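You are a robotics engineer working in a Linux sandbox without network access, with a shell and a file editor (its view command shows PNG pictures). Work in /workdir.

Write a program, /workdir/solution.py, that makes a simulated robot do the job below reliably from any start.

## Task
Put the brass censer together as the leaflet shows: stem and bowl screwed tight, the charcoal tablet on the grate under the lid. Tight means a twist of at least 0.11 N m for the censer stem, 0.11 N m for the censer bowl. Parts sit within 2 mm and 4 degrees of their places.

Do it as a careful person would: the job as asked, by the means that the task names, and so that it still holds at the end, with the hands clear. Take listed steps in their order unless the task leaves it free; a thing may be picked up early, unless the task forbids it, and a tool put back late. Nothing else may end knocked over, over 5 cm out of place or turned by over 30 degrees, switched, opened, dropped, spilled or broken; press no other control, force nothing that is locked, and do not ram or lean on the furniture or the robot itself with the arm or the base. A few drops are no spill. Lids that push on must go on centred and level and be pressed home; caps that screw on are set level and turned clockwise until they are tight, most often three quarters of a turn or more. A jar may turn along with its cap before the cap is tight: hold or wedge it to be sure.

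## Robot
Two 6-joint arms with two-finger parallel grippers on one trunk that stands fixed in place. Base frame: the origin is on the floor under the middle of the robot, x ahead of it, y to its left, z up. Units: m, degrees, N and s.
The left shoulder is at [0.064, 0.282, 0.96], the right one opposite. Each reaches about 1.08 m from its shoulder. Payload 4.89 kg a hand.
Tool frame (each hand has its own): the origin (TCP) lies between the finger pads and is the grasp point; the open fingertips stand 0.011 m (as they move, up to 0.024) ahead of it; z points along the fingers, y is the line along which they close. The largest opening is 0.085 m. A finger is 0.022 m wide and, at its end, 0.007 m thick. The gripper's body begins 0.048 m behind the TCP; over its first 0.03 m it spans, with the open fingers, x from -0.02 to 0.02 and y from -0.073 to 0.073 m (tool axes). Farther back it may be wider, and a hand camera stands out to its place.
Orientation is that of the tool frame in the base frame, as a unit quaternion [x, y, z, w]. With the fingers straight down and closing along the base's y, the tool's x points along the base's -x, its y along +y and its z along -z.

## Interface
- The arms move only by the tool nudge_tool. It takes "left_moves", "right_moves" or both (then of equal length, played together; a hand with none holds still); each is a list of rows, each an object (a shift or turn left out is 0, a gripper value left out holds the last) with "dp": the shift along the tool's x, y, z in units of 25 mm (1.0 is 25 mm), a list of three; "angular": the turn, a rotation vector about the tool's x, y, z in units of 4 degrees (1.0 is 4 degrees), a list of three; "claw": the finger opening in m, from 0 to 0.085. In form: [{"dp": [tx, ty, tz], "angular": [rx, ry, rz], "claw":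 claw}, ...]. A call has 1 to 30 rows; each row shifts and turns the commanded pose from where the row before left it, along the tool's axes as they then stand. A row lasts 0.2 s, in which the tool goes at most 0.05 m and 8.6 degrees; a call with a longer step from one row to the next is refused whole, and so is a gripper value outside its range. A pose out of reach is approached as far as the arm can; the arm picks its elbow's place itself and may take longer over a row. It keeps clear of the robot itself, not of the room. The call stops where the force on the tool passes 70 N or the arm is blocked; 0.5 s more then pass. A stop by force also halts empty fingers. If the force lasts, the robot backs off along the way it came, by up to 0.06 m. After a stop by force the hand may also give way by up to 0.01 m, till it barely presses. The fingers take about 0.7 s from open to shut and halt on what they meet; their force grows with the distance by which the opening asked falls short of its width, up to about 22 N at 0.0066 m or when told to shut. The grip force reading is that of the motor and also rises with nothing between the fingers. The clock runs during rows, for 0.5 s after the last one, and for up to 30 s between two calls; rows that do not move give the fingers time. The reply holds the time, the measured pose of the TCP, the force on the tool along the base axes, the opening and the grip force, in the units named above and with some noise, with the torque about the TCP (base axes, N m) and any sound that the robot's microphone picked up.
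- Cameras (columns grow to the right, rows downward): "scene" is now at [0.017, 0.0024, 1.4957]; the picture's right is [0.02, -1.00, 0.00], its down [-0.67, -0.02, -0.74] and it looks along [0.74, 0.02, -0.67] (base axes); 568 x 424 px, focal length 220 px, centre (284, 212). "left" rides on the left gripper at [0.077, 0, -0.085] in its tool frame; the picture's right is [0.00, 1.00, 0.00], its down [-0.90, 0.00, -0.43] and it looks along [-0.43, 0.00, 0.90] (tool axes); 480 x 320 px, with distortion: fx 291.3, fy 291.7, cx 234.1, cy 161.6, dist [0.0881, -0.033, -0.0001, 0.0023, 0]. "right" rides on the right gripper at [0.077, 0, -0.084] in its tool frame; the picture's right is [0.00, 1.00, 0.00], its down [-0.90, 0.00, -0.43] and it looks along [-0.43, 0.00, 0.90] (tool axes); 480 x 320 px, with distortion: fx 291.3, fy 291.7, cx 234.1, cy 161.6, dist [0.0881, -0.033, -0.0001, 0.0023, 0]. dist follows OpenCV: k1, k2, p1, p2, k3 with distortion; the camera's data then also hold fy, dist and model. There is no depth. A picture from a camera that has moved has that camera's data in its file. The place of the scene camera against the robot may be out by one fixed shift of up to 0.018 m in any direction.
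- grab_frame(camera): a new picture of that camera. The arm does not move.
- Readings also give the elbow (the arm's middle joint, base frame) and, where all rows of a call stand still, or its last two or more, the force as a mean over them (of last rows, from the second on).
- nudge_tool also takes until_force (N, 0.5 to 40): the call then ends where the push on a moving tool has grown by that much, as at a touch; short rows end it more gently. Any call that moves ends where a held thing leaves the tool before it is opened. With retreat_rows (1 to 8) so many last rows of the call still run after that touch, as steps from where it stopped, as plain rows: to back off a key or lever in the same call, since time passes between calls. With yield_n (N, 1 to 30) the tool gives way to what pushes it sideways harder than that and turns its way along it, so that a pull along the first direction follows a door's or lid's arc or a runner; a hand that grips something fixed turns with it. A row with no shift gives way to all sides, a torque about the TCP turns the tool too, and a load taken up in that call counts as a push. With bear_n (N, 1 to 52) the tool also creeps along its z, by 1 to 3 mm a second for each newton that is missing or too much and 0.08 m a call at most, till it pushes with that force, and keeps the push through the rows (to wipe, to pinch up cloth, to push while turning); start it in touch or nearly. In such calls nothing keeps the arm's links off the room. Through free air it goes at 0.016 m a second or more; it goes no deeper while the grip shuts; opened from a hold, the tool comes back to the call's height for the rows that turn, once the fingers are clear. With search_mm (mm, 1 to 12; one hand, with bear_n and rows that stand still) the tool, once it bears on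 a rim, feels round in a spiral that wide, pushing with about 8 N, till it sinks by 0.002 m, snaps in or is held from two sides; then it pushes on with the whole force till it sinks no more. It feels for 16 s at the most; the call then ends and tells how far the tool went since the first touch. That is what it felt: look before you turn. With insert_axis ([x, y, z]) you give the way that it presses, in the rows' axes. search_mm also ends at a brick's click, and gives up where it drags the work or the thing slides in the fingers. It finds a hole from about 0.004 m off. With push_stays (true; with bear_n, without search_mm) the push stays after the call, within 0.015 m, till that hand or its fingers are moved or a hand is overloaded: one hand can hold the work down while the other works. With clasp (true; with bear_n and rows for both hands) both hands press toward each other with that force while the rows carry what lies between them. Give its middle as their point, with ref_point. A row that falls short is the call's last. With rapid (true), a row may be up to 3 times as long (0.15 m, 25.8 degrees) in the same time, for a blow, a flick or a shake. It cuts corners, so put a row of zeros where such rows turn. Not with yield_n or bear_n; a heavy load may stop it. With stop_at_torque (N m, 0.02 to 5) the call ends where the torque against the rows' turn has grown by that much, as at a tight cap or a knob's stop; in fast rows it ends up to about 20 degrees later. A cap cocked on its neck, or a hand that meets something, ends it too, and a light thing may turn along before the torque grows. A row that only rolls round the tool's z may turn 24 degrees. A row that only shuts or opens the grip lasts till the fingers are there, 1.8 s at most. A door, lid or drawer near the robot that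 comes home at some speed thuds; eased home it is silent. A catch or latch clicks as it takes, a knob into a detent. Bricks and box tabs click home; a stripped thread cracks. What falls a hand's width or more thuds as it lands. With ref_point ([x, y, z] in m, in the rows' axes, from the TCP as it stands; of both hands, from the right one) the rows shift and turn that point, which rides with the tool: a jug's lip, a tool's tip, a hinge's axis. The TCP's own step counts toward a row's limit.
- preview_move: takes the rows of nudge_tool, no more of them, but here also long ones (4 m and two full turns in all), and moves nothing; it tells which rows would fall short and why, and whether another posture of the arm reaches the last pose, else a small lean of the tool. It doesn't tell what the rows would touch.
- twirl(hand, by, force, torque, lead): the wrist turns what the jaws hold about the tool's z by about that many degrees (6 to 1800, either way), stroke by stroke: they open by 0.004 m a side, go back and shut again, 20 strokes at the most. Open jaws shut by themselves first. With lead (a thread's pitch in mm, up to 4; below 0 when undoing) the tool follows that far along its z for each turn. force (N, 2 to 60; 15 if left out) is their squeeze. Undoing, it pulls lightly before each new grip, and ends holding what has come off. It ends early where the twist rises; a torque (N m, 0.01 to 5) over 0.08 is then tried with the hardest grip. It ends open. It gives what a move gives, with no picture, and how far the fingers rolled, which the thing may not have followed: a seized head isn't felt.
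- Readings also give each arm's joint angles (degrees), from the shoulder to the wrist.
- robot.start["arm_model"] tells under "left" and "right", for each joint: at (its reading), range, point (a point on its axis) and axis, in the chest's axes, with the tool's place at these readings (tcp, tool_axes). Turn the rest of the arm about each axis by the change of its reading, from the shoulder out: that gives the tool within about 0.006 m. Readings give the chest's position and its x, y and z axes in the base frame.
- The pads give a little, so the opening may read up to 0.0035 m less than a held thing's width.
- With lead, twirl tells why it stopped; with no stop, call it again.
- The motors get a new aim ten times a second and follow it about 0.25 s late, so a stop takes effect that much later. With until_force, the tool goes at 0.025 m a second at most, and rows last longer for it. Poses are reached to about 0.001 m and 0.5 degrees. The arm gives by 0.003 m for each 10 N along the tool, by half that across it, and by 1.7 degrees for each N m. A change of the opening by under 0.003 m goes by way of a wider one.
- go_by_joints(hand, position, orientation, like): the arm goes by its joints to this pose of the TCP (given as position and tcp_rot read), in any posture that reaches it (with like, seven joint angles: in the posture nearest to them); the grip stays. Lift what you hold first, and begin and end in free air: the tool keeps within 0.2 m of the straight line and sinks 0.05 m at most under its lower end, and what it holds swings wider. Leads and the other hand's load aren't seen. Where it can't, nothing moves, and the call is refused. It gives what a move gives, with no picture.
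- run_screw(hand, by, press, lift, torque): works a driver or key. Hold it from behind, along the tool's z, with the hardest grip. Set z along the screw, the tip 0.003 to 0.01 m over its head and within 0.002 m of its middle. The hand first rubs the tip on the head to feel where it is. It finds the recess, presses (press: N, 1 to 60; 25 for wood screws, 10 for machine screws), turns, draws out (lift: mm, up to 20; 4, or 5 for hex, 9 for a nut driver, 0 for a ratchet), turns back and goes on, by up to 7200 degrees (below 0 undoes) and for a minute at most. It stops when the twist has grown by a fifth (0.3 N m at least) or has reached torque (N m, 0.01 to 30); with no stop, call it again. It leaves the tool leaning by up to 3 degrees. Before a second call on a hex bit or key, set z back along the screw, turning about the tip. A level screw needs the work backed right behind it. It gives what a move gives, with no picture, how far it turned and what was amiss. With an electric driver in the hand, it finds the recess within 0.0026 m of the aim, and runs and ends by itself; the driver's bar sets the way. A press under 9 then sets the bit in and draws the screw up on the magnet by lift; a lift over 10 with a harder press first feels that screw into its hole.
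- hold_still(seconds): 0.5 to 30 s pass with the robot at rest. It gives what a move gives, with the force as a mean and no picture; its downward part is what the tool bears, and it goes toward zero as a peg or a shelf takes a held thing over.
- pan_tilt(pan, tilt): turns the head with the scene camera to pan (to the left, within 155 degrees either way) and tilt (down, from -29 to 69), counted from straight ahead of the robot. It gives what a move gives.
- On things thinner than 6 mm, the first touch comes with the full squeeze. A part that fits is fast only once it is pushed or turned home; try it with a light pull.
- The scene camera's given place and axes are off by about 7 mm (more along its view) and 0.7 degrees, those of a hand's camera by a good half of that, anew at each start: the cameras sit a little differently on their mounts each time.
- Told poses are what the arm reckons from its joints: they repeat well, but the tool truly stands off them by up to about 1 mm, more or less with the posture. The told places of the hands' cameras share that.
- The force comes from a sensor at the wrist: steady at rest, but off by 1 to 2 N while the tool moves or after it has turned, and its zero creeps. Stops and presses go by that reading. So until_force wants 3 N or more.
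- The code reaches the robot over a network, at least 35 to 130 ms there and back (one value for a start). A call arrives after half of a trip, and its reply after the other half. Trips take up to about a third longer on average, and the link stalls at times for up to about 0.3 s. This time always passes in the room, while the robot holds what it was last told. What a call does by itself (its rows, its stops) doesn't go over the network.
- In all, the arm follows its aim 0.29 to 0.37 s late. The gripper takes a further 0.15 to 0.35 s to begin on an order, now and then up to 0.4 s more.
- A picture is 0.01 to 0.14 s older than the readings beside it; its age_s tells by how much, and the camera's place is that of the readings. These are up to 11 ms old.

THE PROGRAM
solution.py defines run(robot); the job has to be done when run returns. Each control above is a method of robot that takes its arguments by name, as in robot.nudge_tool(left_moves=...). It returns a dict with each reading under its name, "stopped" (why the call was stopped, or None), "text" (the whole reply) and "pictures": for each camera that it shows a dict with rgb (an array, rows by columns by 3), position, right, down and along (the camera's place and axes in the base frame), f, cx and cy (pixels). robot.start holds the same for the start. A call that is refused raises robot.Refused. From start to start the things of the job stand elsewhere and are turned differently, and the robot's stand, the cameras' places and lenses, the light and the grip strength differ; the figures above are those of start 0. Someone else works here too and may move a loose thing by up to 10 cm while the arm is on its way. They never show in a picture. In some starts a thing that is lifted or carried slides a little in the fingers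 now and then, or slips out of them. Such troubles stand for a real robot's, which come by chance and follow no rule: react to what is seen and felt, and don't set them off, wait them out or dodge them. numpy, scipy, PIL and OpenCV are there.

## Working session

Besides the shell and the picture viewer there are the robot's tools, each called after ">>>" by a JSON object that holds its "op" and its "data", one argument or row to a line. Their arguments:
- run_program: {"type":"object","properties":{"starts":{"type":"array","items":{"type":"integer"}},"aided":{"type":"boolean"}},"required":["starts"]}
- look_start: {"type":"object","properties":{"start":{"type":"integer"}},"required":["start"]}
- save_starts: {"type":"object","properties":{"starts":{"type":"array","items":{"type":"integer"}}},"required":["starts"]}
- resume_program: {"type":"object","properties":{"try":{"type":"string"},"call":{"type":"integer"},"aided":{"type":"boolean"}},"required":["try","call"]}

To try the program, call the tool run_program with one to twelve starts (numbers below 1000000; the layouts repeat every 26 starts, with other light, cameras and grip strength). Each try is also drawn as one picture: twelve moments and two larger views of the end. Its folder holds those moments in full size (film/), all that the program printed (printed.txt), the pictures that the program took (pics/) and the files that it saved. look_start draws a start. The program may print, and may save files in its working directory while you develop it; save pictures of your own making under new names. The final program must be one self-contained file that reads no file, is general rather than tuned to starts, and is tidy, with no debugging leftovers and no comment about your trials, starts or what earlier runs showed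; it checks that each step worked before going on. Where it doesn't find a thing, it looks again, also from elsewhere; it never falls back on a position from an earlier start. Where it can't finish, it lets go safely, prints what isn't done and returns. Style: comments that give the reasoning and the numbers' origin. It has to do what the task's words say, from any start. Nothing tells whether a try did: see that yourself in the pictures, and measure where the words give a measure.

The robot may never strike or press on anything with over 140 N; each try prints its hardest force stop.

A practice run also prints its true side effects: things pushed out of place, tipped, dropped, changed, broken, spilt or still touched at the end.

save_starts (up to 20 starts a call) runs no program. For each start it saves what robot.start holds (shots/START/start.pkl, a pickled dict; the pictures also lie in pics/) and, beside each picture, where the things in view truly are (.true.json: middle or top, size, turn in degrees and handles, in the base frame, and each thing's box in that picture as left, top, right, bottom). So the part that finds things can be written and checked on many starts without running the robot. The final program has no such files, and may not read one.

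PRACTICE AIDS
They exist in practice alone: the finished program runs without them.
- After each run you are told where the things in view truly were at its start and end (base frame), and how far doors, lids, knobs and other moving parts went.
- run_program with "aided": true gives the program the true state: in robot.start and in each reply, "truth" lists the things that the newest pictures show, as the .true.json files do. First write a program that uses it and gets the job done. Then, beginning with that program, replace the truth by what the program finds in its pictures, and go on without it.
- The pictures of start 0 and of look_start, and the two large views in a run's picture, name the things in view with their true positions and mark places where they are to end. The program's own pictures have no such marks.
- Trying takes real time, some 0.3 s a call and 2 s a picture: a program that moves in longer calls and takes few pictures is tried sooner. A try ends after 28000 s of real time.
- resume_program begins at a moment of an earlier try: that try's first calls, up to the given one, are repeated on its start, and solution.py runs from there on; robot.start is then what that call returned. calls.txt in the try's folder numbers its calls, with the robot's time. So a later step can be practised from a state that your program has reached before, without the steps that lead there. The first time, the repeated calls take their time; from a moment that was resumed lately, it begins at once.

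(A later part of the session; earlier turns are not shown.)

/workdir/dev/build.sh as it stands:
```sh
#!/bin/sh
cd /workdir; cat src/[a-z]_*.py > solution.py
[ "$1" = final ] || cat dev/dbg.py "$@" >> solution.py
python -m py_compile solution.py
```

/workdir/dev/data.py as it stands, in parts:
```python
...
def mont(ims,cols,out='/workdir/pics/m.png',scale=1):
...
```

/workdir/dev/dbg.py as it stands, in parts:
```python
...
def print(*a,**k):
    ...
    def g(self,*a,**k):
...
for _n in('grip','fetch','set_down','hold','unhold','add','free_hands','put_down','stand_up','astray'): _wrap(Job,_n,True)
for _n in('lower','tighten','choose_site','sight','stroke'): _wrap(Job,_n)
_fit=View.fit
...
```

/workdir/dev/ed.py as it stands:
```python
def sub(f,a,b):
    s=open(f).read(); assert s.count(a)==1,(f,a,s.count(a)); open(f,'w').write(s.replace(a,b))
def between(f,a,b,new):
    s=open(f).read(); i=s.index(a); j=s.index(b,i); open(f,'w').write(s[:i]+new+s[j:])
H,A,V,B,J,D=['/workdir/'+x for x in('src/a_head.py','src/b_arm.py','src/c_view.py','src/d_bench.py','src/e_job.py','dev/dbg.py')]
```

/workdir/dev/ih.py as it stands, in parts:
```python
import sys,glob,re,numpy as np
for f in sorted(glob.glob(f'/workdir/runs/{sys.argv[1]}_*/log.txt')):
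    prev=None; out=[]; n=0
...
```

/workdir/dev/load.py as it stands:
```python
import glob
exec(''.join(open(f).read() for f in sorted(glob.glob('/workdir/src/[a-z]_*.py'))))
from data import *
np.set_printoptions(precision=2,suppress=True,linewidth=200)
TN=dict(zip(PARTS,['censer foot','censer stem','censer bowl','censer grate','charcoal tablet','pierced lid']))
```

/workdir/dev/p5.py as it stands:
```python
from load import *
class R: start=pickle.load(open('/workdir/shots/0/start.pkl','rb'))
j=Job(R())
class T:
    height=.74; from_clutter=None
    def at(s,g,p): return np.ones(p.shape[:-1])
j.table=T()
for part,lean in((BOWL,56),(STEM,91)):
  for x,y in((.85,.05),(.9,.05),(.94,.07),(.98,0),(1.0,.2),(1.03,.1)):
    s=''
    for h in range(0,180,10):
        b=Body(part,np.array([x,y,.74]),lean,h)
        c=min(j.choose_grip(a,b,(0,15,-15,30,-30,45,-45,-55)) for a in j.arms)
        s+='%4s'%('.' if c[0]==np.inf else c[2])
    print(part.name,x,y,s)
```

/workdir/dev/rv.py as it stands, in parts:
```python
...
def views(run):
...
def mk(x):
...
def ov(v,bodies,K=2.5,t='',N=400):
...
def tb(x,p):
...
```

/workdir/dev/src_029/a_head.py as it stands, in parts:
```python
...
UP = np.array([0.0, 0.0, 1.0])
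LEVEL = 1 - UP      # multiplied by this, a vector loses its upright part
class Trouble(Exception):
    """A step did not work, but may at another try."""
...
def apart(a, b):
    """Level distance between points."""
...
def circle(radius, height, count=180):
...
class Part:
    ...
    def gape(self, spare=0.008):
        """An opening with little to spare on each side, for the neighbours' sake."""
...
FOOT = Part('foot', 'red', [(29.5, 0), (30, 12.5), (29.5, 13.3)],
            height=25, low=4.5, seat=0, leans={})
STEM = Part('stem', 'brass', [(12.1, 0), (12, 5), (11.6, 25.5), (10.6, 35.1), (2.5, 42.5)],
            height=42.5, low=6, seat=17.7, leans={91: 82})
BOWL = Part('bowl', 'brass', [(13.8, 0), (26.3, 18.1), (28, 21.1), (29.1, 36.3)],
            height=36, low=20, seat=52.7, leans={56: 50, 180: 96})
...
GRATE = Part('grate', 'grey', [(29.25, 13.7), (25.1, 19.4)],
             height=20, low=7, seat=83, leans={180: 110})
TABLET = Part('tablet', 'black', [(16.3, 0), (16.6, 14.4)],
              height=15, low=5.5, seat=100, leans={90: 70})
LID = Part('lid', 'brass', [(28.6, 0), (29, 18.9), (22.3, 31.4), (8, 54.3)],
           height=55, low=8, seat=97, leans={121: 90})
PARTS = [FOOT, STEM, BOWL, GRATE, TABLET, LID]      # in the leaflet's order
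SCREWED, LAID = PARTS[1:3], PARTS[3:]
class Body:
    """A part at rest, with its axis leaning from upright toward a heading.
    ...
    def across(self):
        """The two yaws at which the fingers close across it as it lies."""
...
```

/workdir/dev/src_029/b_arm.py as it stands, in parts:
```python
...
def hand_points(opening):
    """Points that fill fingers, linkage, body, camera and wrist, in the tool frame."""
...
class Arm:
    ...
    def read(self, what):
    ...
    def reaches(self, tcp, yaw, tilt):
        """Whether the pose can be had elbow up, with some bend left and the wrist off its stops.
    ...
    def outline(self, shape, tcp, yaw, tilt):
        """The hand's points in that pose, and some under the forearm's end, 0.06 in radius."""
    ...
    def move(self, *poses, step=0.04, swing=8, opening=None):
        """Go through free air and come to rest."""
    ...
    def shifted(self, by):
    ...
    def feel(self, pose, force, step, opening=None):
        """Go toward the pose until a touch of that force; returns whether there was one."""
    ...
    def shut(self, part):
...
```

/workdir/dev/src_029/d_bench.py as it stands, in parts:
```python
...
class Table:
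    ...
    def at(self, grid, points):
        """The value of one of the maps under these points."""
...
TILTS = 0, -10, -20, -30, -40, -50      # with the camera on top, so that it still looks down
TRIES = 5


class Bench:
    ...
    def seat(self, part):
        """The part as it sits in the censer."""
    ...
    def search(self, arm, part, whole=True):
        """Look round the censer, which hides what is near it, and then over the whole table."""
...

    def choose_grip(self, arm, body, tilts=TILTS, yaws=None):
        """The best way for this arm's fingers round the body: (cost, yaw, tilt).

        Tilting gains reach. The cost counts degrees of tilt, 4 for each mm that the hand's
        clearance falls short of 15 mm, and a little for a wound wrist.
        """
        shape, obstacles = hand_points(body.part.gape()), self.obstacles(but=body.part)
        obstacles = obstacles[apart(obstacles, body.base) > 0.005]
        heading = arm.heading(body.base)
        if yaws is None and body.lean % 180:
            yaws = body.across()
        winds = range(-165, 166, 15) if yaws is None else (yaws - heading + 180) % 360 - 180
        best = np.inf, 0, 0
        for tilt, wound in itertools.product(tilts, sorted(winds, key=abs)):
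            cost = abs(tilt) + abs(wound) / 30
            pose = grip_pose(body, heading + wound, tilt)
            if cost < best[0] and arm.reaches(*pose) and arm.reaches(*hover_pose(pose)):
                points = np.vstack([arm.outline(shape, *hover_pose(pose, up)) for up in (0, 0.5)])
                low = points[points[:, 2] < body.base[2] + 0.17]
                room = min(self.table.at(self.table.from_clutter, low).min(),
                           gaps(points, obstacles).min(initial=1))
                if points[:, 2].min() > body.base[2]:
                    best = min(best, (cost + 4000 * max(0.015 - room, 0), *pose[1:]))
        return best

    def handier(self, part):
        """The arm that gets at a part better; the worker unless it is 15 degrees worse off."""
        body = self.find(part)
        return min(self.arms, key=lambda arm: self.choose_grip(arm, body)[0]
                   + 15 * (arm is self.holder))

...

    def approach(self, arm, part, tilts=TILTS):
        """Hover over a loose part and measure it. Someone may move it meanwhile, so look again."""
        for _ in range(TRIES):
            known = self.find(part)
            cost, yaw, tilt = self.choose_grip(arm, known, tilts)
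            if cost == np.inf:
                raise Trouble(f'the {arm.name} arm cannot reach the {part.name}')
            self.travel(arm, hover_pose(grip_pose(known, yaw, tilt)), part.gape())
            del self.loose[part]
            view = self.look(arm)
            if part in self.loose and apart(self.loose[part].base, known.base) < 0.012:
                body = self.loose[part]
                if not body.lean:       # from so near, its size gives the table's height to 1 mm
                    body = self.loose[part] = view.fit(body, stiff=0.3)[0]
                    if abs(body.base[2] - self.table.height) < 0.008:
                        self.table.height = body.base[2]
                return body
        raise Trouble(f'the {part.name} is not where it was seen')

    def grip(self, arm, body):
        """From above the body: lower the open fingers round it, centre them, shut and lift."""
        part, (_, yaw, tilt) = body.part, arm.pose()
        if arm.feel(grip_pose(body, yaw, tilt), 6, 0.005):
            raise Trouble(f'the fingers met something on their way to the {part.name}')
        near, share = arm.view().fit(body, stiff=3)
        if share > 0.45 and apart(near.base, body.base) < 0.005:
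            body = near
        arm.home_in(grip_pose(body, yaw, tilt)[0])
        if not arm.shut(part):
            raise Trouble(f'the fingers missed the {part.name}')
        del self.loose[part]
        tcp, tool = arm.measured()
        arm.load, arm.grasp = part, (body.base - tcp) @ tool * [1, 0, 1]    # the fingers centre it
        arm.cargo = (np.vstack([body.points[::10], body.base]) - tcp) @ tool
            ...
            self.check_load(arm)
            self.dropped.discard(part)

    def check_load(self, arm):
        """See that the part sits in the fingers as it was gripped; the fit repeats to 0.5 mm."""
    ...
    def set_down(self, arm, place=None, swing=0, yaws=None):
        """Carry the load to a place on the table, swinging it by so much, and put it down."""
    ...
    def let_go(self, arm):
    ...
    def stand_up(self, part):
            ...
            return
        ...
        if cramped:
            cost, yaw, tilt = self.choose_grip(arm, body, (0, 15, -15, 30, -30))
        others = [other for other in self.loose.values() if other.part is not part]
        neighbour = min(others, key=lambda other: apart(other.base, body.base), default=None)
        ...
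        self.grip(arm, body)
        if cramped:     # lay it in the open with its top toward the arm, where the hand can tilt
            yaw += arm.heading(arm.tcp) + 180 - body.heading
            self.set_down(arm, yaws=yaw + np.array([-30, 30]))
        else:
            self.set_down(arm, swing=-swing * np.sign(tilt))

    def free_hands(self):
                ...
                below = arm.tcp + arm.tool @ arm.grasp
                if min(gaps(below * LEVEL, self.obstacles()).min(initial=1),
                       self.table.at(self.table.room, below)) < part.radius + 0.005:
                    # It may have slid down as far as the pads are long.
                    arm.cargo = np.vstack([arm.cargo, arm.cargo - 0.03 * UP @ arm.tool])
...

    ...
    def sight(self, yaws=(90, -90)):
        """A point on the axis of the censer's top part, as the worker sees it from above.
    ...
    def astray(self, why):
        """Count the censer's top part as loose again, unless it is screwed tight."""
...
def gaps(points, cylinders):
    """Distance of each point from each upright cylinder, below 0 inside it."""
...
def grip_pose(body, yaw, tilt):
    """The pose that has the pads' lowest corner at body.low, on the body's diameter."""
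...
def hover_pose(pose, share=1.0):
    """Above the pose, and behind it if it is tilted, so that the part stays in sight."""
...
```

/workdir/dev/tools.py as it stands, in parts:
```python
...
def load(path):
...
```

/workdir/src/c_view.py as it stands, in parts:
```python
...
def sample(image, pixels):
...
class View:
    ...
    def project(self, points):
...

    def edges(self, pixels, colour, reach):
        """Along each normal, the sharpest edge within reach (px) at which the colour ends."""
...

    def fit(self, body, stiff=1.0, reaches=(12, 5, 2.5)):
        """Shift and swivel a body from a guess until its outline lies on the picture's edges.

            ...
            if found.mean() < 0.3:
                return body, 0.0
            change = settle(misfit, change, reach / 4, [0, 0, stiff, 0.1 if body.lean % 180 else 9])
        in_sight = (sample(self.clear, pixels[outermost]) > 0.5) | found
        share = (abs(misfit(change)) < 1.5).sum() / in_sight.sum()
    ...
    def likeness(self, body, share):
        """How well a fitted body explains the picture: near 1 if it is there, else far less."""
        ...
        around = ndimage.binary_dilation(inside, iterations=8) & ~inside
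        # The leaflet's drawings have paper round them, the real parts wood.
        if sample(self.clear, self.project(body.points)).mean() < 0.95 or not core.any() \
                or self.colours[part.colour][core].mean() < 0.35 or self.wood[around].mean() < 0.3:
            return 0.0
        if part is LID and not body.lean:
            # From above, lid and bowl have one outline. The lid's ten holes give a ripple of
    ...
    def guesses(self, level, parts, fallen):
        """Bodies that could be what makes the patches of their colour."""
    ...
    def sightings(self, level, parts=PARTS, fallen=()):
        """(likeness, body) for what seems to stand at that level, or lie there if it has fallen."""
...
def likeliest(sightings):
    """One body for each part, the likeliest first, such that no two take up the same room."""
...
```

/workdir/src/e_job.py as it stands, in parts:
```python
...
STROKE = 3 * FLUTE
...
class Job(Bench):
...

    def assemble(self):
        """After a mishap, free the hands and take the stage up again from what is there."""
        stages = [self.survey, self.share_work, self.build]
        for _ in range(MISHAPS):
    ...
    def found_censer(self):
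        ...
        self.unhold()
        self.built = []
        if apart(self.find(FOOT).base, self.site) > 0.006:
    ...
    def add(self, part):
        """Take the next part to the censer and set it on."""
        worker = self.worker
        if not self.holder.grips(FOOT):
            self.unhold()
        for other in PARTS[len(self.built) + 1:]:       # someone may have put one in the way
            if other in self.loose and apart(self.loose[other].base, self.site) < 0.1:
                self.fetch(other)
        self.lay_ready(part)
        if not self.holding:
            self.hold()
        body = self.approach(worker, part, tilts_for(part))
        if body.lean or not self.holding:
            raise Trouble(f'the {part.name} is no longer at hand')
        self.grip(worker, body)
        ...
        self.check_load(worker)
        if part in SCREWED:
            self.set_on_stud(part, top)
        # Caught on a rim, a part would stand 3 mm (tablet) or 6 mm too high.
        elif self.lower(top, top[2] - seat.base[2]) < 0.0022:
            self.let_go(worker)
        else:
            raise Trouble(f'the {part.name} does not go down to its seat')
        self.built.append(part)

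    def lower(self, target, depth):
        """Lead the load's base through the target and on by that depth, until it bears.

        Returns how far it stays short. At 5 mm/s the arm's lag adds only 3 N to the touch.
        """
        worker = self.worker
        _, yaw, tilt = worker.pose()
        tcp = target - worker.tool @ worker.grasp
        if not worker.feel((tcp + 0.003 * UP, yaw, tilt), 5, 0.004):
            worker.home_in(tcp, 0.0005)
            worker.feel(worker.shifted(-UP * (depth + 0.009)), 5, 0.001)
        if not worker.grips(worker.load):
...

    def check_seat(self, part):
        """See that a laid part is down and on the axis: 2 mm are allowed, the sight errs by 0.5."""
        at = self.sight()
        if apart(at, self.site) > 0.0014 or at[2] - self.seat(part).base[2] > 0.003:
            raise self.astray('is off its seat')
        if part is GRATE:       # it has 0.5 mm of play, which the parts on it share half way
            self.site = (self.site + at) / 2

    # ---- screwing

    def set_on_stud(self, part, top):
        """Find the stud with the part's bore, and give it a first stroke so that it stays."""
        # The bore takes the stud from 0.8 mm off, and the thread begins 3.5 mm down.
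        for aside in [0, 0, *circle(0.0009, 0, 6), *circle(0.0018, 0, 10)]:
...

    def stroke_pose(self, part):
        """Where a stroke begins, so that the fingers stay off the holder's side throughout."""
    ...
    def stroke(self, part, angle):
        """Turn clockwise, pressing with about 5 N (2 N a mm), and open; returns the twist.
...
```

```bash
cd /workdir/dev; cat > v18.py <<'E'
from rv import *
ims=[]
for d in sorted(glob.glob('/workdir/runs/02[89]_*')):
    D=views(d.split('/')[-1]); M={x['hand']:x['mount'] for x in D}
    for i,x in enumerate(D):
        if 'survey' not in x['who']: continue
        x['mount']=M[x['hand']]; v=mk(x); seen=likeliest(v.sightings(.74))
        b=tb(x,TABLET)
        if sample(v.clear,v.project(b.points)).mean()>.99 and TABLET not in seen:
            f=v.fit(b); print(d,i,f[1],v.likeness(*f),len([g for g in v.guesses(.74,[TABLET],()) if apart(g.base,b.base)<.02])); ims.append(ov(v,[f[0]],K=2,N=240))
        if BOWL in seen and apart(seen[BOWL].base,tb(x,BOWL).base)>.015: ims.append(ov(v,[seen[BOWL]],K=2,N=240))
mont(ims,5)
E
python v18.py
```

```text
/workdir/runs/029_start20 4 0.9803921568627451 0.0 1
/workdir/runs/029_start20 5 1.0 0.0 1
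```

View /workdir/pics/m.png

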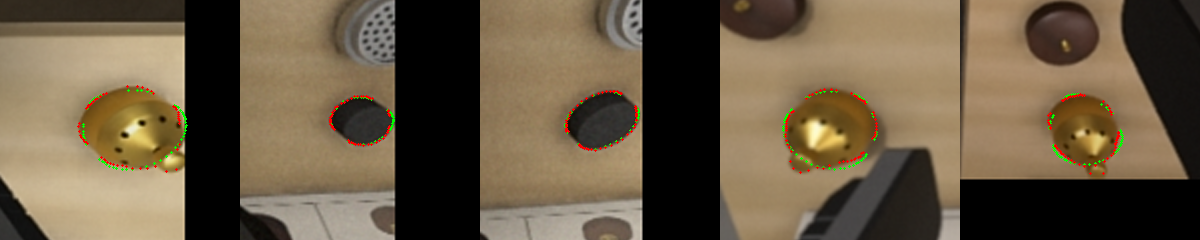

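```bash
cd /workdir/dev; cat > v17.py <<'E'
# sightings in survey and look views against the truth
from rv import *
import sys
n=0; hit=0; bad=[]
for d in sorted(glob.glob(f'/workdir/runs/{sys.argv[1]}_*')):
    D=views(d.split('/')[-1]); M={x['hand']:x['mount'] for x in D}
    for i,x in enumerate(D[:45]):
        if 'survey' not in x['who'] and 'look' not in x['who']: continue
        x['mount']=M[x['hand']]; v=mk(x)
        P=[p for p in PARTS if TN[p] not in x['truth'] or tb(x,p).base[2]<.75]
        if STEM not in P: P.remove(FOOT)
        seen=likeliest(v.sightings(.74,P)); n+=1
        for p in seen:
            if TN[p] not in x['truth']: continue
            e=apart(seen[p].base,tb(x,p).base)
            if e>.008: bad.append((d[14:].replace('start',''),i,p.name,round(e*1e3)))
            else: hit+=1
print(n,hit,bad)
E
cp ../src/c_view.py /tmp/cv.py; for t in 0.95 0.85 0.72; do sed "s/body.points)).mean() < 0.95/body.points)).mean() < $t/" /tmp/cv.py > ../src/c_view.py; python v17.py '02[89]' | tr -d "'"; done; cp /tmp/cv.py ../src/c_view.py
```

```text
264 454 [(028_10, 3, foot, 8), (028_10, 3, grate, 9), (028_10, 4, bowl, 9), (028_10, 5, bowl, 9), (028_11, 26, bowl, 8), (028_11, 27, bowl, 8), (028_12, 3, stem, 12), (028_12, 4, lid, 10), (028_12, 4, grate, 10), (028_12, 4, bowl, 10), (028_12, 5, bowl, 10), (029_16, 3, bowl, 154), (029_19, 6, foot, 14), (029_20, 3, stem, 9), (029_23, 5, stem, 8), (029_24, 1, bowl, 375), (029_24, 3, bowl, 381), (029_9, 3, tablet, 9)]
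264 473 [(028_10, 3, foot, 8), (028_10, 3, grate, 9), (028_10, 4, bowl, 9), (028_10, 5, lid, 8), (028_10, 5, bowl, 9), (028_11, 26, bowl, 8), (028_11, 27, bowl, 8), (028_12, 3, stem, 12), (028_12, 4, lid, 10), (028_12, 4, grate, 10), (028_12, 4, bowl, 10), (028_12, 5, bowl, 10), (029_16, 3, bowl, 154), (029_19, 6, foot, 14), (029_20, 3, stem, 9), (029_20, 4, tablet, 9), (029_20, 5, tablet, 9), (029_23, 3, foot, 8), (029_23, 3, bowl, 417), (029_23, 5, stem, 8), (029_24, 4, bowl, 385), (029_4, 1, bowl, 200), (029_9, 2, stem, 468), (029_9, 3, tablet, 9)]
264 539 [(028_10, 3, foot, 8), (028_10, 3, grate, 9), (028_10, 4, bowl, 9), (028_10, 5, lid, 8), (028_10, 5, bowl, 9), (028_11, 0, tablet, 576), (028_11, 26, bowl, 8), (028_11, 27, bowl, 8), (028_12, 3, stem, 12), (028_12, 4, lid, 10), (028_12, 4, grate, 10), (028_12, 4, bowl, 10), (028_12, 5, bowl, 10), (029_19, 6, foot, 14), (029_20, 3, stem, 9), (029_20, 4, tablet, 9), (029_20, 5, tablet, 9), (029_23, 0, bowl, 405), (029_23, 3, foot, 8), (029_23, 5, stem, 8), (029_24, 4, bowl, 385), (029_4, 1, bowl, 200), (029_9, 2, stem, 468), (029_9, 3, tablet, 9)]
```

```bash
cd /workdir/dev; cat > /tmp/e.py <<'E'
import sys; sys.path.insert(0,'/workdir/dev')
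from ed import *
sub(V,"""        # The leaflet's drawings have paper round them, the real parts wood.
        if sample(self.clear, self.project(body.points)).mean() < 0.95 or not core.any() \\
                or self.colours[part.colour][core].mean() < 0.35 or self.wood[around].mean() < 0.3:
            return 0.0
""","""        # With its knob out of sight, the lid would pass for the bowl.
        if not self.shows(body) or part is BOWL and not self.shows(Body(LID, body.base)):
            return 0.0
        # The leaflet's drawings have paper round them, the real parts wood.
        if not core.any() or self.colours[part.colour][core].mean() < 0.35 \\
                or self.wood[around].mean() < 0.3:
            return 0.0
""")
sub(V,"""    def edges(self, pixels""","""    def shows(self, body):
        return sample(self.clear, self.project(body.points)).mean() > 0.95

    def edges(self, pixels""")

# line of sight, skew grips, shunned ways
between(B,"    def choose_grip(","    def handier(",'''    def choose_grip(self, arm, body, tilts=None, yaws=None):
        """The best way for this arm's fingers round the body: (cost, yaw, tilt).

        Tilting gains reach. The cost counts degrees of tilt, 4 for each mm by which the hand
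        or the camera's line of sight clears things by less than 15 mm, 15 for each time that
        such a way has failed, and a little for a wound wrist.
        """
        shape = np.vstack([hand_points(body.part.gape()), np.linspace(arm.mount[:3], 0, 9)])
        obstacles = self.obstacles(but=body.part)
        obstacles = obstacles[apart(obstacles, body.base) > 0.005]
        heading = arm.heading(body.base)
        if yaws is None and body.lean % 180:
            yaws = body.across()
        winds = range(-165, 166, 15) if yaws is None else (yaws - heading + 180) % 360 - 180
        failed = [way for place, way in self.failed if apart(place, body.base) < 0.015]
        best = np.inf, 0, 0
        for tilt, wound in itertools.product(tilts or (SLANTS if body.lean else TILTS),
                                             sorted(winds, key=abs)):
            pose = grip_pose(body, heading + wound, tilt)
            cost = abs(tilt) + abs(wound) / 30 + sum(15 * (apart(pose[1:], way) < 40)
                                                     for way in failed)
            if cost < best[0] and arm.reaches(*pose) and arm.reaches(*hover_pose(pose)):
                points = np.vstack([arm.outline(shape, *hover_pose(pose, up)) for up in (0, 0.5)])
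                low = points[points[:, 2] < body.base[2] + 0.17]
                room = min(self.table.at(self.table.from_clutter, low).min(),
                           gaps(points, obstacles).min(initial=1))
                if points[:, 2].min() > body.base[2]:
                    best = min(best, (cost + 4000 * max(0.015 - room, 0), *pose[1:]))
        return best

''')
sub(B,"TRIES = 5\n","SLANTS = 0, 15, -15, 30, -30, 45, -45   # a lying part leaves no choice of the camera's side\nTRIES = 5\n")
sub(B,"        self.built = []   ","        self.failed = []        # (place, (yaw, tilt)) of each way to a part that did not work\n        self.built = []   ")
sub(B,"def approach(self, arm, part, tilts=TILTS):","def approach(self, arm, part, tilts=None):")
sub(B,"""                return body
        raise Trouble(f'the {part.name} is not where""","""                return body
            self.failed.append((known.base, (yaw, tilt)))
        raise Trouble(f'the {part.name} is not where""")
sub(B,"""        part, (_, yaw, tilt) = body.part, arm.pose()
        if arm.feel""","""        part, (_, yaw, tilt) = body.part, arm.pose()
        self.failed.append((body.base, (yaw, tilt)))        # until it has worked
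        if arm.feel""")
sub(B,"""        if not arm.shut(part):
            raise Trouble(f'the fingers missed""","""        # A lying part may be gripped askew, and is then wider.
        if not (arm.shut(part) or body.lean and arm.read('opening') > 2 * part.radius):
            raise Trouble(f'the fingers missed""")
sub(B,"""            self.dropped.discard(part)
""","""            self.dropped.discard(part)
        self.failed.pop()
""")
sub(B,"""            cost, yaw, tilt = self.choose_grip(arm, body, (0, 15, -15, 30, -30))
""","""            cost, yaw, tilt = self.choose_grip(arm, body)
""")
sub(B,"""                if min(gaps(below * LEVEL, self.obstacles()).min(initial=1),
                       self.table.at(self.table.room, below)) < part.radius + 0.005:
""","""                room = min(gaps(below * LEVEL, self.obstacles()).min(initial=1),
                           self.table.at(self.table.room, below))
                if room < part.radius + 0.005 or self.built and apart(below, self.site) < 0.1:
""")
E
python /tmp/e.py; python v17.py '02[89]' | tr -d "'" | grep -o '^[0-9 ]*\|([^)]*[0-9][0-9][0-9])'; python names.py
```

```text
264 454 
(029_16, 3, bowl, 154)
(029_24, 1, bowl, 375)
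(029_24, 3, bowl, 381)
undefined set()
attr? set()
unused ['run']
long []
```

```bash
cd /workdir/dev; cat > /tmp/e.py <<'E'
import sys; sys.path.insert(0,'/workdir/dev')
from ed import *
sub(V,"not self.shows(Body(LID, body.base))","not self.shows(Body(LID, body.middle))")
E
python /tmp/e.py; python v17.py '02[89]' | tr -d "'" | grep -o '^[0-9 ]*\|([^)]*[0-9][0-9][0-9])'; sed -n '/def stand_up/,/def free_hands/p' ../src/d_bench.py | wc -l
```

```text
264 449 
33
```

```bash
cd /workdir/dev; cat > /tmp/e.py <<'E'
import sys; sys.path.insert(0,'/workdir/dev')
from ed import *
sub(B,"""        if yaws is None and body.lean % 180:
            yaws = body.across()
""","")
sub(B,"""        shape = np.vstack([hand_points(body.part.gape()), np""","""        if yaws is None and body.lean % 180:        # across it, or askew if need be
            return min(tuple(np.add(self.choose_grip(arm, body, tilts, body.across() + skew),
                                    (2 * abs(skew), 0, 0))) for skew in (0, 20, -20))
        shape = np.vstack([hand_points(body.part.gape()), np""")
sub(B,"""        if cramped:     # lay it in the open with its top toward the arm, where the hand can tilt
            yaw += arm.heading(arm.tcp) + 180 - body.heading
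            self.set_down(arm, yaws=yaw + np.array([-30, 30]))
        else:
            self.set_down(arm, swing=-swing * np.sign(tilt))
""","""        if not cramped:
            self.set_down(arm, swing=-swing * np.sign(tilt))
        elif abs(tilt) > 15:        # first bring it within easy reach
            self.set_down(arm)
        else:       # lay it in the open with its top toward the arm, where the hand can tilt
            yaw += arm.heading(arm.tcp) + 180 - body.heading
            self.set_down(arm, yaws=yaw + np.array([-30, 30]))
""")
between(J,"        if part in SCREWED:\n            self.set_on_stud","    def lower(",'''        if part in SCREWED:
            self.set_on_stud(part, top)
        else:       # caught on the rim below, grate and lid would stand 6 mm too high
            self.seek(top, top[2] - seat.base[2], 0.0028, circle(0.0009, 0, 4))
            self.let_go(worker)
        self.built.append(part)

    def seek(self, target, depth, within, asides):
        """Lower the load at the target, or else beside it, until it gets that near the depth."""
        for aside in [0, *asides]:
            if self.lower(target + aside, depth) < within:
                return
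            self.worker.move(self.worker.shifted(0.004 * UP))
        raise Trouble(f'the {self.worker.load.name} does not go down to its seat')

''')
sub(J,"if not worker.feel((tcp + 0.003 * UP, yaw, tilt), 5, 0.004):","if not worker.feel((tcp + 0.004 * UP, yaw, tilt), 5, 0.004):")
sub(J,"(depth + 0.009)","(depth + 0.01)")
between(J,"        # The bore takes the stud","    def stroke_pose",'''        worker = self.worker
        # The thread begins 3.5 mm down, but heights are good to only 1.5 mm. So first feel
        # for the top of the stud with the flat beside the bore.
        beside = self.lower(top + 0.005 * worker.tool[:, 1], 0.0035)
        worker.move(worker.shifted(0.004 * UP))
        # The bore takes the stud from 0.8 mm off.
        self.seek(top, 0.0035, beside - 0.0018, [*circle(0.0009, 0, 6), *circle(0.0018, 0, 10)])
        self.turned = 0
        self.stroke(part, STROKE)
        worker.load = None

''')
between(J,"    def check_seat(","    # ---- screwing",'''    def check_seat(self, part):
        """See that a laid part is down and on the axis: 2 mm are allowed, the sight errs by 0.4."""
        at = self.sight()
        if apart(at, self.centres).max() > 0.0015 or at[2] - self.seat(part).base[2] > 0.003:
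            raise self.astray('is off its seat')
        if part is GRATE:       # it has 1 mm of play, which the parts on it share half way
            self.site = (self.site + at) / 2

''')
E
python /tmp/e.py; grep -n 'self.site =' ../src/*.py
```

```text
../src/d_bench.py:64:        self.site = None        # a point on the censer's axis
../src/d_bench.py:467:        self.site = self.sight([0])
../src/d_bench.py:472:        self.site = self.sight()
../src/e_job.py:38:        self.site = self.choose_site()
../src/e_job.py:61:            self.site = self.choose_site()
../src/e_job.py:68:        self.site = self.loose.pop(FOOT).base
../src/e_job.py:151:            self.site = (self.site + at) / 2
../src/e_job.py:214:        self.site = self.sight()
```

```bash
cd /workdir/dev; cat > t2.py <<'E'
import re,glob,sys,numpy as np
R={}
for f in glob.glob(f'/workdir/runs/{sys.argv[1]}*/log.txt'):
    L=re.findall(r'fit sight v\d+ (\w+)\[.*?\] d (\[.*?\]) (\S+)',open(f).read())
    L=[l for l in L if l[0] in('grate','tablet','lid')]
    for a,b in list(zip(L[::2],L[1::2]))[:5]:
        if a[0]==b[0]: d=(np.array(eval(a[1]))+eval(b[1]))/2; R.setdefault(a[0],[]).append((np.hypot(*d[:2]),d[2],min(float(a[2]),float(b[2]))))
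for k,a in R.items(): print(k,len(a),np.percentile(a,[0,10,50,90,100],axis=0).T.round(2).tolist())
E
python t2.py '02[389]'
```

```text
grate 25 [[0.1, 0.16, 0.57, 0.96, 1.05], [-0.7, -0.33, 0.4, 1.15, 2.15], [0.82, 0.84, 0.88, 0.9, 0.92]]
tablet 24 [[0.25, 0.42, 0.71, 1.16, 1.64], [-0.15, 0.0, 0.25, 0.65, 0.9], [0.38, 0.54, 0.67, 0.79, 0.82]]
lid 16 [[0.21, 0.25, 0.4, 0.86, 0.99], [-0.25, -0.22, -0.08, 0.25, 0.35], [0.82, 0.88, 0.92, 0.95, 0.95]]
```

```bash
cd /workdir/dev; cat > t3.py <<'E'
from rv import *
import re,sys
for d in sorted(glob.glob(f'/workdir/runs/{sys.argv[1]}_*')):
    txt=open(d+'/log.txt').read(); D=views(d.split('/')[-1])
    m=re.search(r'fit check_load v(\d+) tablet[^\n]*\n((?:(?!check_load|Trying).)*?) lower (\[.*?\]).*?fit sight v(\d+) tablet',txt,re.S)
    if not m: continue
    x=D[int(m[1])]; R=x['tcp'][1]; P=[np.array(eval(p)) for p in re.findall(r'      \. \d+ . \d+ (\[.*?\])',m[2])]
    tgt=np.array(eval(m[3]))/1000; tgt[2]-=.003
    at=np.mean([mk(D[int(m[4])+k]).fit(Body(TABLET,tgt))[0].base for k in(0,1)],0)
    v=mk(x); e=Body(TABLET,v.tcp+R@x['grasp']); f=v.fit(e,stiff=10,reaches=(5,2.5))[0]
    print(d[14:].ljust(12),x['hand'][0],'yaw %4d tilt %3d'%(np.degrees(np.arctan2(-R[0,1],R[1,1])),np.degrees(np.arctan2(-R[2,0],-R[2,2]))),'n',len(P),'homed',((P[-2]+R@x['grasp']-tgt)*1e3)[:2].round(1),'touch',((P[-1]+R@x['grasp']-tgt)*1e3)[:2].round(1),'inh',((f.base-e.base)*1e3)[:2].round(1),'seen',((at-tgt)*1e3)[:2].round(1))
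E
python t3.py '02[89]'
```

```text
028_start10  l yaw  -24 tilt   0 n 7 homed [0.7 0.4] touch [ 0.7 -0.3] inh [-0.1 -0. ] seen [ 0.6 -0.2]
028_start11  r yaw   22 tilt   0 n 2 homed [-0.2 -0.5] touch [-0.1 -0.4] inh [0.3 0.1] seen [ 0.2 -0.7]
028_start12  l yaw   -3 tilt   0 n 7 homed [ 0.2 -0.6] touch [ 0.1 -0.2] inh [-0.3  0. ] seen [-1.1 -0.3]
029_start16  r yaw   10 tilt   0 n 7 homed [-0.5 -0.7] touch [ 0.3 -0.4] inh [ 0.  -0.1] seen [ 0.8 -0.6]
029_start17  l yaw  -31 tilt   0 n 4 homed [-0.4  0.1] touch [-0.7  0.2] inh [-0.2  0.1] seen [-1.   0.4]
029_start18  l yaw  -12 tilt   0 n 3 homed [0.4 0.2] touch [-0.1  0.2] inh [-0.2 -0. ] seen [-0.9  0.2]
029_start19  l yaw   -9 tilt   0 n 5 homed [0.2 0.4] touch [0.  0.4] inh [ 0.2 -0.1] seen [-0.3  0.6]
029_start21  l yaw  -13 tilt   0 n 4 homed [-0.1 -0.3] touch [ 0.2 -0.5] inh [ 0.1 -0. ] seen [-0.3 -0.6]
029_start23  l yaw  -16 tilt   0 n 2 homed [ 0.1 -0.1] touch [ 0.1 -0.1] inh [-0.  -0.1] seen [-0.9 -0.1]
029_start24  l yaw   -6 tilt   0 n 4 homed [ 0.5 -0.1] touch [ 0.6 -0.1] inh [0.1 0. ] seen [-0.4 -0.4]
029_start25  r yaw   29 tilt   0 n 4 homed [-0.4 -0.4] touch [-0.5 -0.2] inh [-0.1 -0.1] seen [-0.3 -0.1]
029_start4   r yaw   34 tilt   0 n 4 homed [ 0.  -0.3] touch [-0.1  0. ] inh [0.1 0.1] seen [0.1 0.1]
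029_start9   l yaw   -3 tilt   0 n 3 homed [ 0.  -0.2] touch [ 0.  -0.3] inh [ 0.4 -0.1] seen [-0.6 -0.1]
```

```bash
cd /workdir/dev; cat > /tmp/e.py <<'E'
import sys; sys.path.insert(0,'/workdir/dev')
from ed import *
between(J,"    def check_seat(","    # ---- screwing",'''    def check_seat(self, part):
        """See that a laid part is down and on the axis.

        Of the 2 mm allowed, the sight's error takes 0.4. The grate has 1 mm of play, so the
        parts on it aim half way between it and the bowl, which takes 0.5 more. Grate and lid
        have rims that centre them, the tablet has none.
        """
        off = self.sight() - self.seat(part).base
        if np.linalg.norm(off[:2]) > (0.0011 if part is TABLET else 0.0015) or off[2] > 0.0035:
            self.allowance[part] = np.clip(self.allowance[part] - 0.7 * off * LEVEL, -0.001, 0.001)
            raise self.astray('is off its seat')
        if part is GRATE:
            self.site = self.site + off / 2

''')
sub(J,"""screwed

    def assemble""","""screwed
        self.allowance = dict.fromkeys(LAID, 0.0)       # makes up for the way a part last missed

    def assemble""")
sub(J,"self.seek(top, top[2] - seat.base[2], 0.0028, circle(0.0009, 0, 4))","self.seek(top + self.allowance[part], top[2] - seat.base[2], 0.0028,\n                      circle(0.0009, 0, 4))")
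sub(D,"'lower','tighten'","'lower','spare_place'")
E
python /tmp/e.py; python names.py; sed -i 's/^j=Job(R())/j=Job(R())\nfor a in j.arms: a.mount=np.array([.077,0,-.085,0,0,0])/; s/,(0,15,-15,30,-30,45,-45,-55))/)/' p5.py; sed -i "s/else c\[2\])/else int(c[2]))/" p5.py; python p5.py | head -6; cd ..; sh dev/build.sh
```

```text
undefined set()
attr? set()
unused ['run']
long []
bowl 0.85 0.05    0   0   0   0   0   0   0   0   0   0   0   0   0   0   0   0   0   0
bowl 0.9 0.05   15  15  15  15  15  15  15  15  15  15  15  15  15  15  15  15  15  15
bowl 0.94 0.07   15  15  15  15  30  30  30  45  45  30  15  15  15  15  15  15  15  15
bowl 0.98 0   30  30  30  30  30  30  45  45  45  45  45  45  45  30  30  30  30  30
bowl 1.0 0.2   15  15  15  30  30  30  30  30  45  30  45  30  30  15  15  15  15  15
bowl 1.03 0.1   30  45  45  45  45   .   .   .   .   .  45  45  45  45  30  30  30  30
```

>>> {"op": "run_program", "data": {
  "starts": [16,20,22,8,26,27,31,32,39,40,41,33],
  "aided": true
}}

```text
start 16: the program ran to its end; ended at 703 s after 349 calls; force stops 0; side effects: none; picture: runs/030_start16/film.png
truly, at the start (base frame, m): censer foot middle [0.804, -0.091, 0.752], turned -90.0 degrees; censer grate middle [0.933, -0.165, 0.75], turned -73.0 degrees; charcoal tablet middle [0.775, 0.011, 0.747], turned 22.0 degrees; pierced lid middle [0.734, 0.124, 0.767], turned -39.0 degrees; censer stem middle [0.963, -0.015, 0.761], turned -19.0 degrees; censer bowl middle [0.875, 0.078, 0.758], turned 67.0 degrees
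truly, at the end (base frame, m): censer foot middle [0.73, -0.16, 0.752], turned -93.0 degrees; charcoal tablet middle [0.73, -0.16, 0.848], turned 11.0 degrees; pierced lid middle [0.729, -0.16, 0.865], turned -58.0 degrees; censer stem middle [0.73, -0.16, 0.779], turned 109.0 degrees; censer bowl middle [0.73, -0.16, 0.811], turned 51.0 degrees
Trying again: the right arm did not arrive: stopped in row 6 (right hand): the held thing left the tool; the commanded pose is now the measured one.
Trying again: the bowl slipped in the fingers.
Trying again: the right arm did not arrive: stopped in row 11 (right hand): the held thing left the tool; the commanded pose is now the measured one.
Trying again: the right arm did not arrive: stopped in row 10 (right hand): the held thing left the tool; the commanded pose is now the measured one.
The censer is together.

start 20: the program ran to its end; ended at 615 s after 311 calls; force stops 0; side effects: none; picture: runs/030_start20/film.png
truly, at the start (base frame, m): censer foot middle [0.738, -0.065, 0.752], turned 100.0 degrees; censer grate middle [0.847, 0.123, 0.75], turned 96.0 degrees; charcoal tablet middle [0.924, 0.133, 0.747], turned 172.0 degrees; pierced lid middle [0.633, -0.02, 0.767], turned -3.0 degrees; censer stem middle [0.781, 0.123, 0.761], turned -63.0 degrees; censer bowl middle [0.829, -0.057, 0.758], turned 156.0 degrees; long tape strip middle [0.705, 0.555, 0.827], its own corners [[0.706, 0.571, 0.845], [0.69, 0.562, 0.845], [0.703, 0.54, 0.809], [0.719, 0.549, 0.809]], 69% lying open; tape holder middle [0.736, 0.501, 0.791], turned -150.0 degrees
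truly, at the end (base frame, m): censer foot middle [0.635, 0.209, 0.752], turned 105.0 degrees; censer grate middle [0.634, 0.208, 0.833], turned 100.0 degrees; charcoal tablet middle [0.635, 0.208, 0.848], turned 159.0 degrees; pierced lid middle [0.635, 0.209, 0.865], turned 16.0 degrees; censer stem middle [0.635, 0.209, 0.779], turned 32.0 degrees; censer bowl middle [0.635, 0.209, 0.811], turned -7.0 degrees; long tape strip middle [0.705, 0.555, 0.827], its own corners [[0.706, 0.571, 0.845], [0.69, 0.562, 0.845], [0.703, 0.54, 0.809], [0.719, 0.549, 0.809]], 69% lying open; tape holder middle [0.736, 0.501, 0.791], turned -150.0 degrees
Trying again: the left arm did not arrive: stopped in row 11 (left hand): the held thing left the tool; the commanded pose is now the measured one.
Trying again: the bowl slipped in the fingers.
Trying again: the left arm did not arrive: stopped in row 24 (left hand): the held thing left the tool; the commanded pose is now the measured one.
The censer is together.

start 22: the program ran to its end; ended at 623 s after 306 calls; force stops 0; side effects: none; picture: runs/030_start22/film.png
truly, at the start (base frame, m): censer foot middle [0.797, 0.16, 0.752], turned -24.0 degrees; censer grate middle [0.863, 0.004, 0.75], turned -62.0 degrees; charcoal tablet middle [0.909, 0.3, 0.747], turned -67.0 degrees; pierced lid middle [0.894, 0.164, 0.767], turned -122.0 degrees; censer stem middle [0.759, 0.02, 0.761], turned -27.0 degrees; censer bowl middle [0.954, 0.03, 0.758], turned 86.0 degrees
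truly, at the end (base frame, m): censer foot middle [0.736, 0.229, 0.752], turned -19.0 degrees; censer grate middle [0.736, 0.229, 0.833], turned -47.0 degrees; charcoal tablet middle [0.736, 0.229, 0.848], turned -73.0 degrees; pierced lid middle [0.737, 0.229, 0.865], turned -120.0 degrees; censer stem middle [0.736, 0.229, 0.779], turned 74.0 degrees; censer bowl middle [0.736, 0.229, 0.811], turned -16.0 degrees
The censer is together.

start 8: the program ran to its end; ended at 713 s after 347 calls; force stops 0; side effects: none; picture: runs/030_start8/film.png
truly, at the start (base frame, m): censer foot middle [0.818, 0.081, 0.752], turned 65.0 degrees; censer grate middle [0.703, 0.041, 0.75], turned -137.0 degrees; charcoal tablet middle [0.851, -0.205, 0.747], turned -146.0 degrees; pierced lid middle [0.893, -0.124, 0.767], turned -135.0 degrees; censer stem middle [0.704, -0.221, 0.761], turned 73.0 degrees; censer bowl middle [0.91, 0.203, 0.758], turned 176.0 degrees; long tape strip middle [0.755, 0.455, 0.827], its own corners [[0.756, 0.471, 0.845], [0.74, 0.462, 0.845], [0.753, 0.44, 0.809], [0.769, 0.449, 0.809]], 69% lying open; tape holder middle [0.786, 0.401, 0.791], turned -150.0 degrees
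truly, at the end (base frame, m): censer foot middle [0.68, 0.191, 0.752], turned 78.0 degrees; censer grate middle [0.68, 0.191, 0.833], turned -85.0 degrees; charcoal tablet middle [0.68, 0.191, 0.848], turned -133.0 degrees; pierced lid middle [0.68, 0.19, 0.865], turned -110.0 degrees; censer stem middle [0.68, 0.191, 0.779], turned 135.0 degrees; censer bowl middle [0.68, 0.191, 0.811], turned 85.0 degrees; tape holder middle [0.786, 0.401, 0.791], turned -150.0 degrees
Trying again: the fingers missed the bowl.
Trying again: the right arm did not arrive: stopped in row 13 (right hand): the held thing left the tool; the commanded pose is now the measured one.
Trying again: the grate slipped in the fingers.
Trying again: the tablet slipped in the fingers.
The censer is together.

start 26: the program ran to its end; ended at 1264 s after 576 calls; force stops 0; side effects: none; picture: runs/030_start26/film.png
truly, at the start (base frame, m): censer foot middle [0.91, 0.095, 0.752], turned 167.0 degrees; censer grate middle [0.793, 0.017, 0.75], turned 28.0 degrees; charcoal tablet middle [0.884, -0.119, 0.747], turned 178.0 degrees; pierced lid middle [0.8, 0.18, 0.767], turned -53.0 degrees; censer stem middle [0.727, -0.123, 0.761], turned 67.0 degrees; censer bowl middle [1.002, 0.046, 0.758], turned -97.0 degrees
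truly, at the end (base frame, m): censer foot middle [0.735, 0.12, 0.752], turned 150.0 degrees; censer grate middle [0.735, 0.119, 0.833], turned 50.0 degrees; pierced lid middle [0.736, 0.12, 0.865], turned -25.0 degrees; censer bowl middle [0.735, 0.12, 0.811], turned 121.0 degrees
Trying again: the fingers missed the bowl.
Trying again: the bowl slipped in the fingers.
Trying again: the bowl is not yet at hand.
Trying again: the bowl is no longer at hand.
The censer is together.

start 27: the program ran to its end; ended at 633 s after 304 calls; force stops 0; side effects: none; picture: runs/030_start27/film.png
truly, at the start (base frame, m): censer foot middle [0.806, 0.158, 0.752], turned -50.0 degrees; censer grate middle [0.773, 0.015, 0.75], turned -82.0 degrees; charcoal tablet middle [0.959, 0.036, 0.747], turned 53.0 degrees; pierced lid middle [0.852, -0.138, 0.767], turned -26.0 degrees; censer stem middle [0.817, 0.245, 0.761], turned -61.0 degrees; censer bowl middle [0.871, 0.032, 0.758], turned -120.0 degrees; long tape strip middle [0.855, 0.555, 0.827], its own corners [[0.856, 0.571, 0.845], [0.84, 0.562, 0.845], [0.853, 0.54, 0.809], [0.869, 0.549, 0.809]], 69% lying open; tape holder middle [0.886, 0.501, 0.791], turned -150.0 degrees
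truly, at the end (base frame, m): censer foot middle [0.779, 0.12, 0.752], turned -22.0 degrees; censer grate middle [0.779, 0.12, 0.833], turned -59.0 degrees; charcoal tablet middle [0.779, 0.12, 0.848], turned -64.0 degrees; pierced lid middle [0.779, 0.12, 0.865], turned -131.0 degrees; censer stem middle [0.779, 0.12, 0.779], turned 24.0 degrees; censer bowl middle [0.779, 0.12, 0.811], turned -17.0 degrees
The censer is together.

start 31: the program ran to its end; ended at 615 s after 308 calls; force stops 0; side effects: none; picture: runs/030_start31/film.png
truly, at the start (base frame, m): censer foot middle [0.854, 0.084, 0.752], turned -18.0 degrees; censer grate middle [0.98, 0.074, 0.75], turned -118.0 degrees; charcoal tablet middle [0.87, 0.188, 0.747], turned 103.0 degrees; pierced lid middle [0.94, 0.25, 0.767], turned -102.0 degrees; censer stem middle [0.865, 0.007, 0.761], turned 102.0 degrees; censer bowl middle [0.949, -0.051, 0.758], turned 153.0 degrees; tape holder middle [0.836, 0.551, 0.791], turned -150.0 degrees
truly, at the end (base frame, m): censer foot middle [0.736, 0.1, 0.752], turned -4.0 degrees; censer grate middle [0.735, 0.101, 0.833], turned 89.0 degrees; charcoal tablet middle [0.735, 0.1, 0.848], turned 79.0 degrees; pierced lid middle [0.735, 0.1, 0.865], turned -114.0 degrees; censer bowl middle [0.736, 0.1, 0.811], turned -161.0 degrees
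The censer is together.

start 32: the program ran to its end; ended at 633 s after 319 calls; force stops 0; side effects: none; picture: runs/030_start32/film.png
truly, at the start (base frame, m): censer foot middle [0.881, 0.101, 0.752], turned 25.0 degrees; censer grate middle [0.708, 0.134, 0.75], turned 87.0 degrees; charcoal tablet middle [0.918, 0.18, 0.747], turned -98.0 degrees; pierced lid middle [0.7, -0.041, 0.767], turned -161.0 degrees; censer stem middle [0.803, 0.068, 0.761], turned 177.0 degrees; censer bowl middle [0.763, 0.279, 0.758], turned 5.0 degrees
truly, at the end (base frame, m): censer foot middle [0.676, 0.043, 0.752], turned 18.0 degrees; censer grate middle [0.676, 0.044, 0.833], turned 80.0 degrees; charcoal tablet middle [0.676, 0.043, 0.848], turned -112.0 degrees; pierced lid middle [0.677, 0.043, 0.865], turned 172.0 degrees; censer stem middle [0.676, 0.043, 0.779], turned -88.0 degrees; censer bowl middle [0.676, 0.043, 0.811], turned 90.0 degrees
The censer is together.

start 39: the program ran to its end; ended at 898 s after 426 calls; force stops 0; side effects: none; picture: runs/030_start39/film.png
truly, at the start (base frame, m): censer foot middle [0.885, -0.183, 0.752], turned -2.0 degrees; censer grate middle [0.827, -0.068, 0.75], turned -62.0 degrees; charcoal tablet middle [0.806, -0.248, 0.747], turned 13.0 degrees; pierced lid middle [0.931, -0.043, 0.767], turned 76.0 degrees; censer stem middle [0.709, -0.202, 0.761], turned -158.0 degrees; censer bowl middle [0.7, -0.067, 0.758], turned -162.0 degrees; tape holder middle [0.786, 0.401, 0.791], turned -150.0 degrees
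truly, at the end (base frame, m): censer foot middle [0.686, 0.108, 0.752], turned 65.0 degrees; censer grate middle [0.686, 0.108, 0.833], turned -47.0 degrees; pierced lid middle [0.686, 0.109, 0.865], turned 132.0 degrees; censer bowl middle [0.686, 0.108, 0.811], turned -120.0 degrees; tape holder middle [0.786, 0.401, 0.791], turned -150.0 degrees
Trying again: the foot slipped in the fingers.
Trying again: the right arm did not arrive: stopped in row 7 (right hand): the held thing left the tool; the commanded pose is now the measured one.
Trying again: the right arm did not arrive: stopped in row 7 (right hand): the held thing left the tool; the commanded pose is now the measured one.
Trying again: the right arm did not arrive: stopped in row 12 (right hand): the held thing left the tool; the commanded pose is now the measured one.
Trying again: the right arm did not arrive: stopped in row 10 (right hand): the held thing left the tool; the commanded pose is now the measured one.
Trying again: the right arm did not arrive: stopped in row 26 (right hand): the held thing left the tool; the commanded pose is now the measured one.
Trying again: the lid slipped in the fingers.
The censer is together.

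start 40: the program ran to its end; ended at 663 s after 320 calls; force stops 0; side effects: none; picture: runs/030_start40/film.png
truly, at the start (base frame, m): censer foot middle [0.766, -0.037, 0.752], turned 35.0 degrees; censer grate middle [0.805, 0.168, 0.75], turned -168.0 degrees; charcoal tablet middle [0.623, -0.129, 0.747], turned 7.0 degrees; pierced lid middle [0.778, -0.192, 0.767], turned -97.0 degrees; censer stem middle [0.895, -0.102, 0.761], turned -37.0 degrees; censer bowl middle [0.643, -0.027, 0.758], turned 51.0 degrees; long tape strip middle [0.705, 0.505, 0.827], its own corners [[0.706, 0.521, 0.845], [0.69, 0.512, 0.845], [0.703, 0.49, 0.809], [0.719, 0.499, 0.809]], 69% lying open; tape holder middle [0.736, 0.451, 0.791], turned -150.0 degrees
truly, at the end (base frame, m): censer foot middle [0.635, 0.15, 0.752], turned 52.0 degrees; censer grate middle [0.636, 0.15, 0.833], turned -28.0 degrees; pierced lid middle [0.635, 0.15, 0.865], turned -69.0 degrees; censer stem middle [0.635, 0.15, 0.779], turned 16.0 degrees; censer bowl middle [0.635, 0.15, 0.811], turned 99.0 degrees; tape holder middle [0.736, 0.451, 0.791], turned -150.0 degrees
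Trying again: the bowl is no longer at hand.
The censer is together.

start 41: the program ran to its end; ended at 4195 s after 1979 calls; force stops 0; side effects: none; picture: runs/030_start41/film.png
truly, at the start (base frame, m): censer foot middle [0.942, 0.323, 0.752], turned 161.0 degrees; censer grate middle [0.767, -0.131, 0.75], turned 48.0 degrees; charcoal tablet middle [0.895, 0.075, 0.747], turned -81.0 degrees; pierced lid middle [0.887, 0.175, 0.767], turned -156.0 degrees; censer stem middle [0.772, 0.072, 0.761], turned 174.0 degrees; censer bowl middle [0.77, 0.194, 0.758], turned 77.0 degrees; long tape strip middle [0.805, 0.555, 0.827], its own corners [[0.806, 0.571, 0.845], [0.79, 0.562, 0.845], [0.803, 0.54, 0.809], [0.819, 0.549, 0.809]], 69% lying open; tape holder middle [0.836, 0.501, 0.791], turned -150.0 degrees; cellophane sheet middle [0.8, 0.75, 0.74], its own corners [[0.725, 0.845, 0.74], [0.725, 0.655, 0.74], [0.875, 0.655, 0.74], [0.875, 0.845, 0.74]], 100% lying open
truly, at the end (base frame, m): censer foot middle [0.73, -0.021, 0.752], turned 132.0 degrees; censer grate middle [0.73, -0.021, 0.833], turned 54.0 degrees; charcoal tablet middle [0.728, -0.021, 0.848], turned -76.0 degrees; pierced lid middle [0.887, 0.175, 0.767], turned -156.0 degrees; censer stem middle [0.73, -0.021, 0.779], turned -85.0 degrees; censer bowl middle [0.73, -0.021, 0.811], turned 172.0 degrees; long tape strip middle [0.805, 0.555, 0.827], its own corners [[0.806, 0.571, 0.845], [0.79, 0.562, 0.845], [0.803, 0.54, 0.809], [0.819, 0.549, 0.809]], 69% lying open
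Trying again: the tablet is off its seat.
Trying again: the tablet is not where it was seen.
Trying again: the tablet is not where it was seen.
Trying again: the tablet is not where it was seen.
Trying again: the tablet is not where it was seen.
Trying again: the tablet is not where it was seen.
Trying again: the tablet is not where it was seen.
Trying again: the tablet is not where it was seen.
Trying again: the tablet is not where it was seen.
Trying again: the tablet is not where it was seen.
Trying again: the tablet is not where it was seen.
Trying again: the tablet is not where it was seen.
Trying again: the tablet is not where it was seen.
Trying again: the tablet is not where it was seen.
Trying again: the tablet is not where it was seen.
Trying again: the tablet is not where it was seen.
Trying again: the tablet is not where it was seen.
Trying again: the tablet is not where it was seen.
Trying again: the tablet is not where it was seen.
Trying again: the tablet is not where it was seen.
Stopped: too many mishaps.
Not done: tablet, lid.

start 33: the program ran to its end; ended at 599 s after 293 calls; force stops 0; side effects: none; picture: runs/030_start33/film.png
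truly, at the start (base frame, m): censer foot middle [0.795, 0.232, 0.752], turned -162.0 degrees; censer grate middle [0.956, 0.007, 0.75], turned -107.0 degrees; charcoal tablet middle [0.86, -0.18, 0.747], turned 85.0 degrees; pierced lid middle [0.848, -0.078, 0.767], turned 156.0 degrees; censer stem middle [0.776, -0.005, 0.761], turned -130.0 degrees; censer bowl middle [1.028, -0.14, 0.758], turned -174.0 degrees; long tape strip middle [0.805, 0.505, 0.827], its own corners [[0.806, 0.521, 0.845], [0.79, 0.512, 0.845], [0.803, 0.49, 0.809], [0.819, 0.499, 0.809]], 69% lying open; tape holder middle [0.836, 0.451, 0.791], turned -150.0 degrees
truly, at the end (base frame, m): censer foot middle [0.731, 0.131, 0.752], turned -170.0 degrees; pierced lid middle [0.731, 0.132, 0.865], turned 172.0 degrees; censer stem middle [0.731, 0.131, 0.779], turned -71.0 degrees; censer bowl middle [0.731, 0.131, 0.811], turned 122.0 degrees
The censer is together.
```

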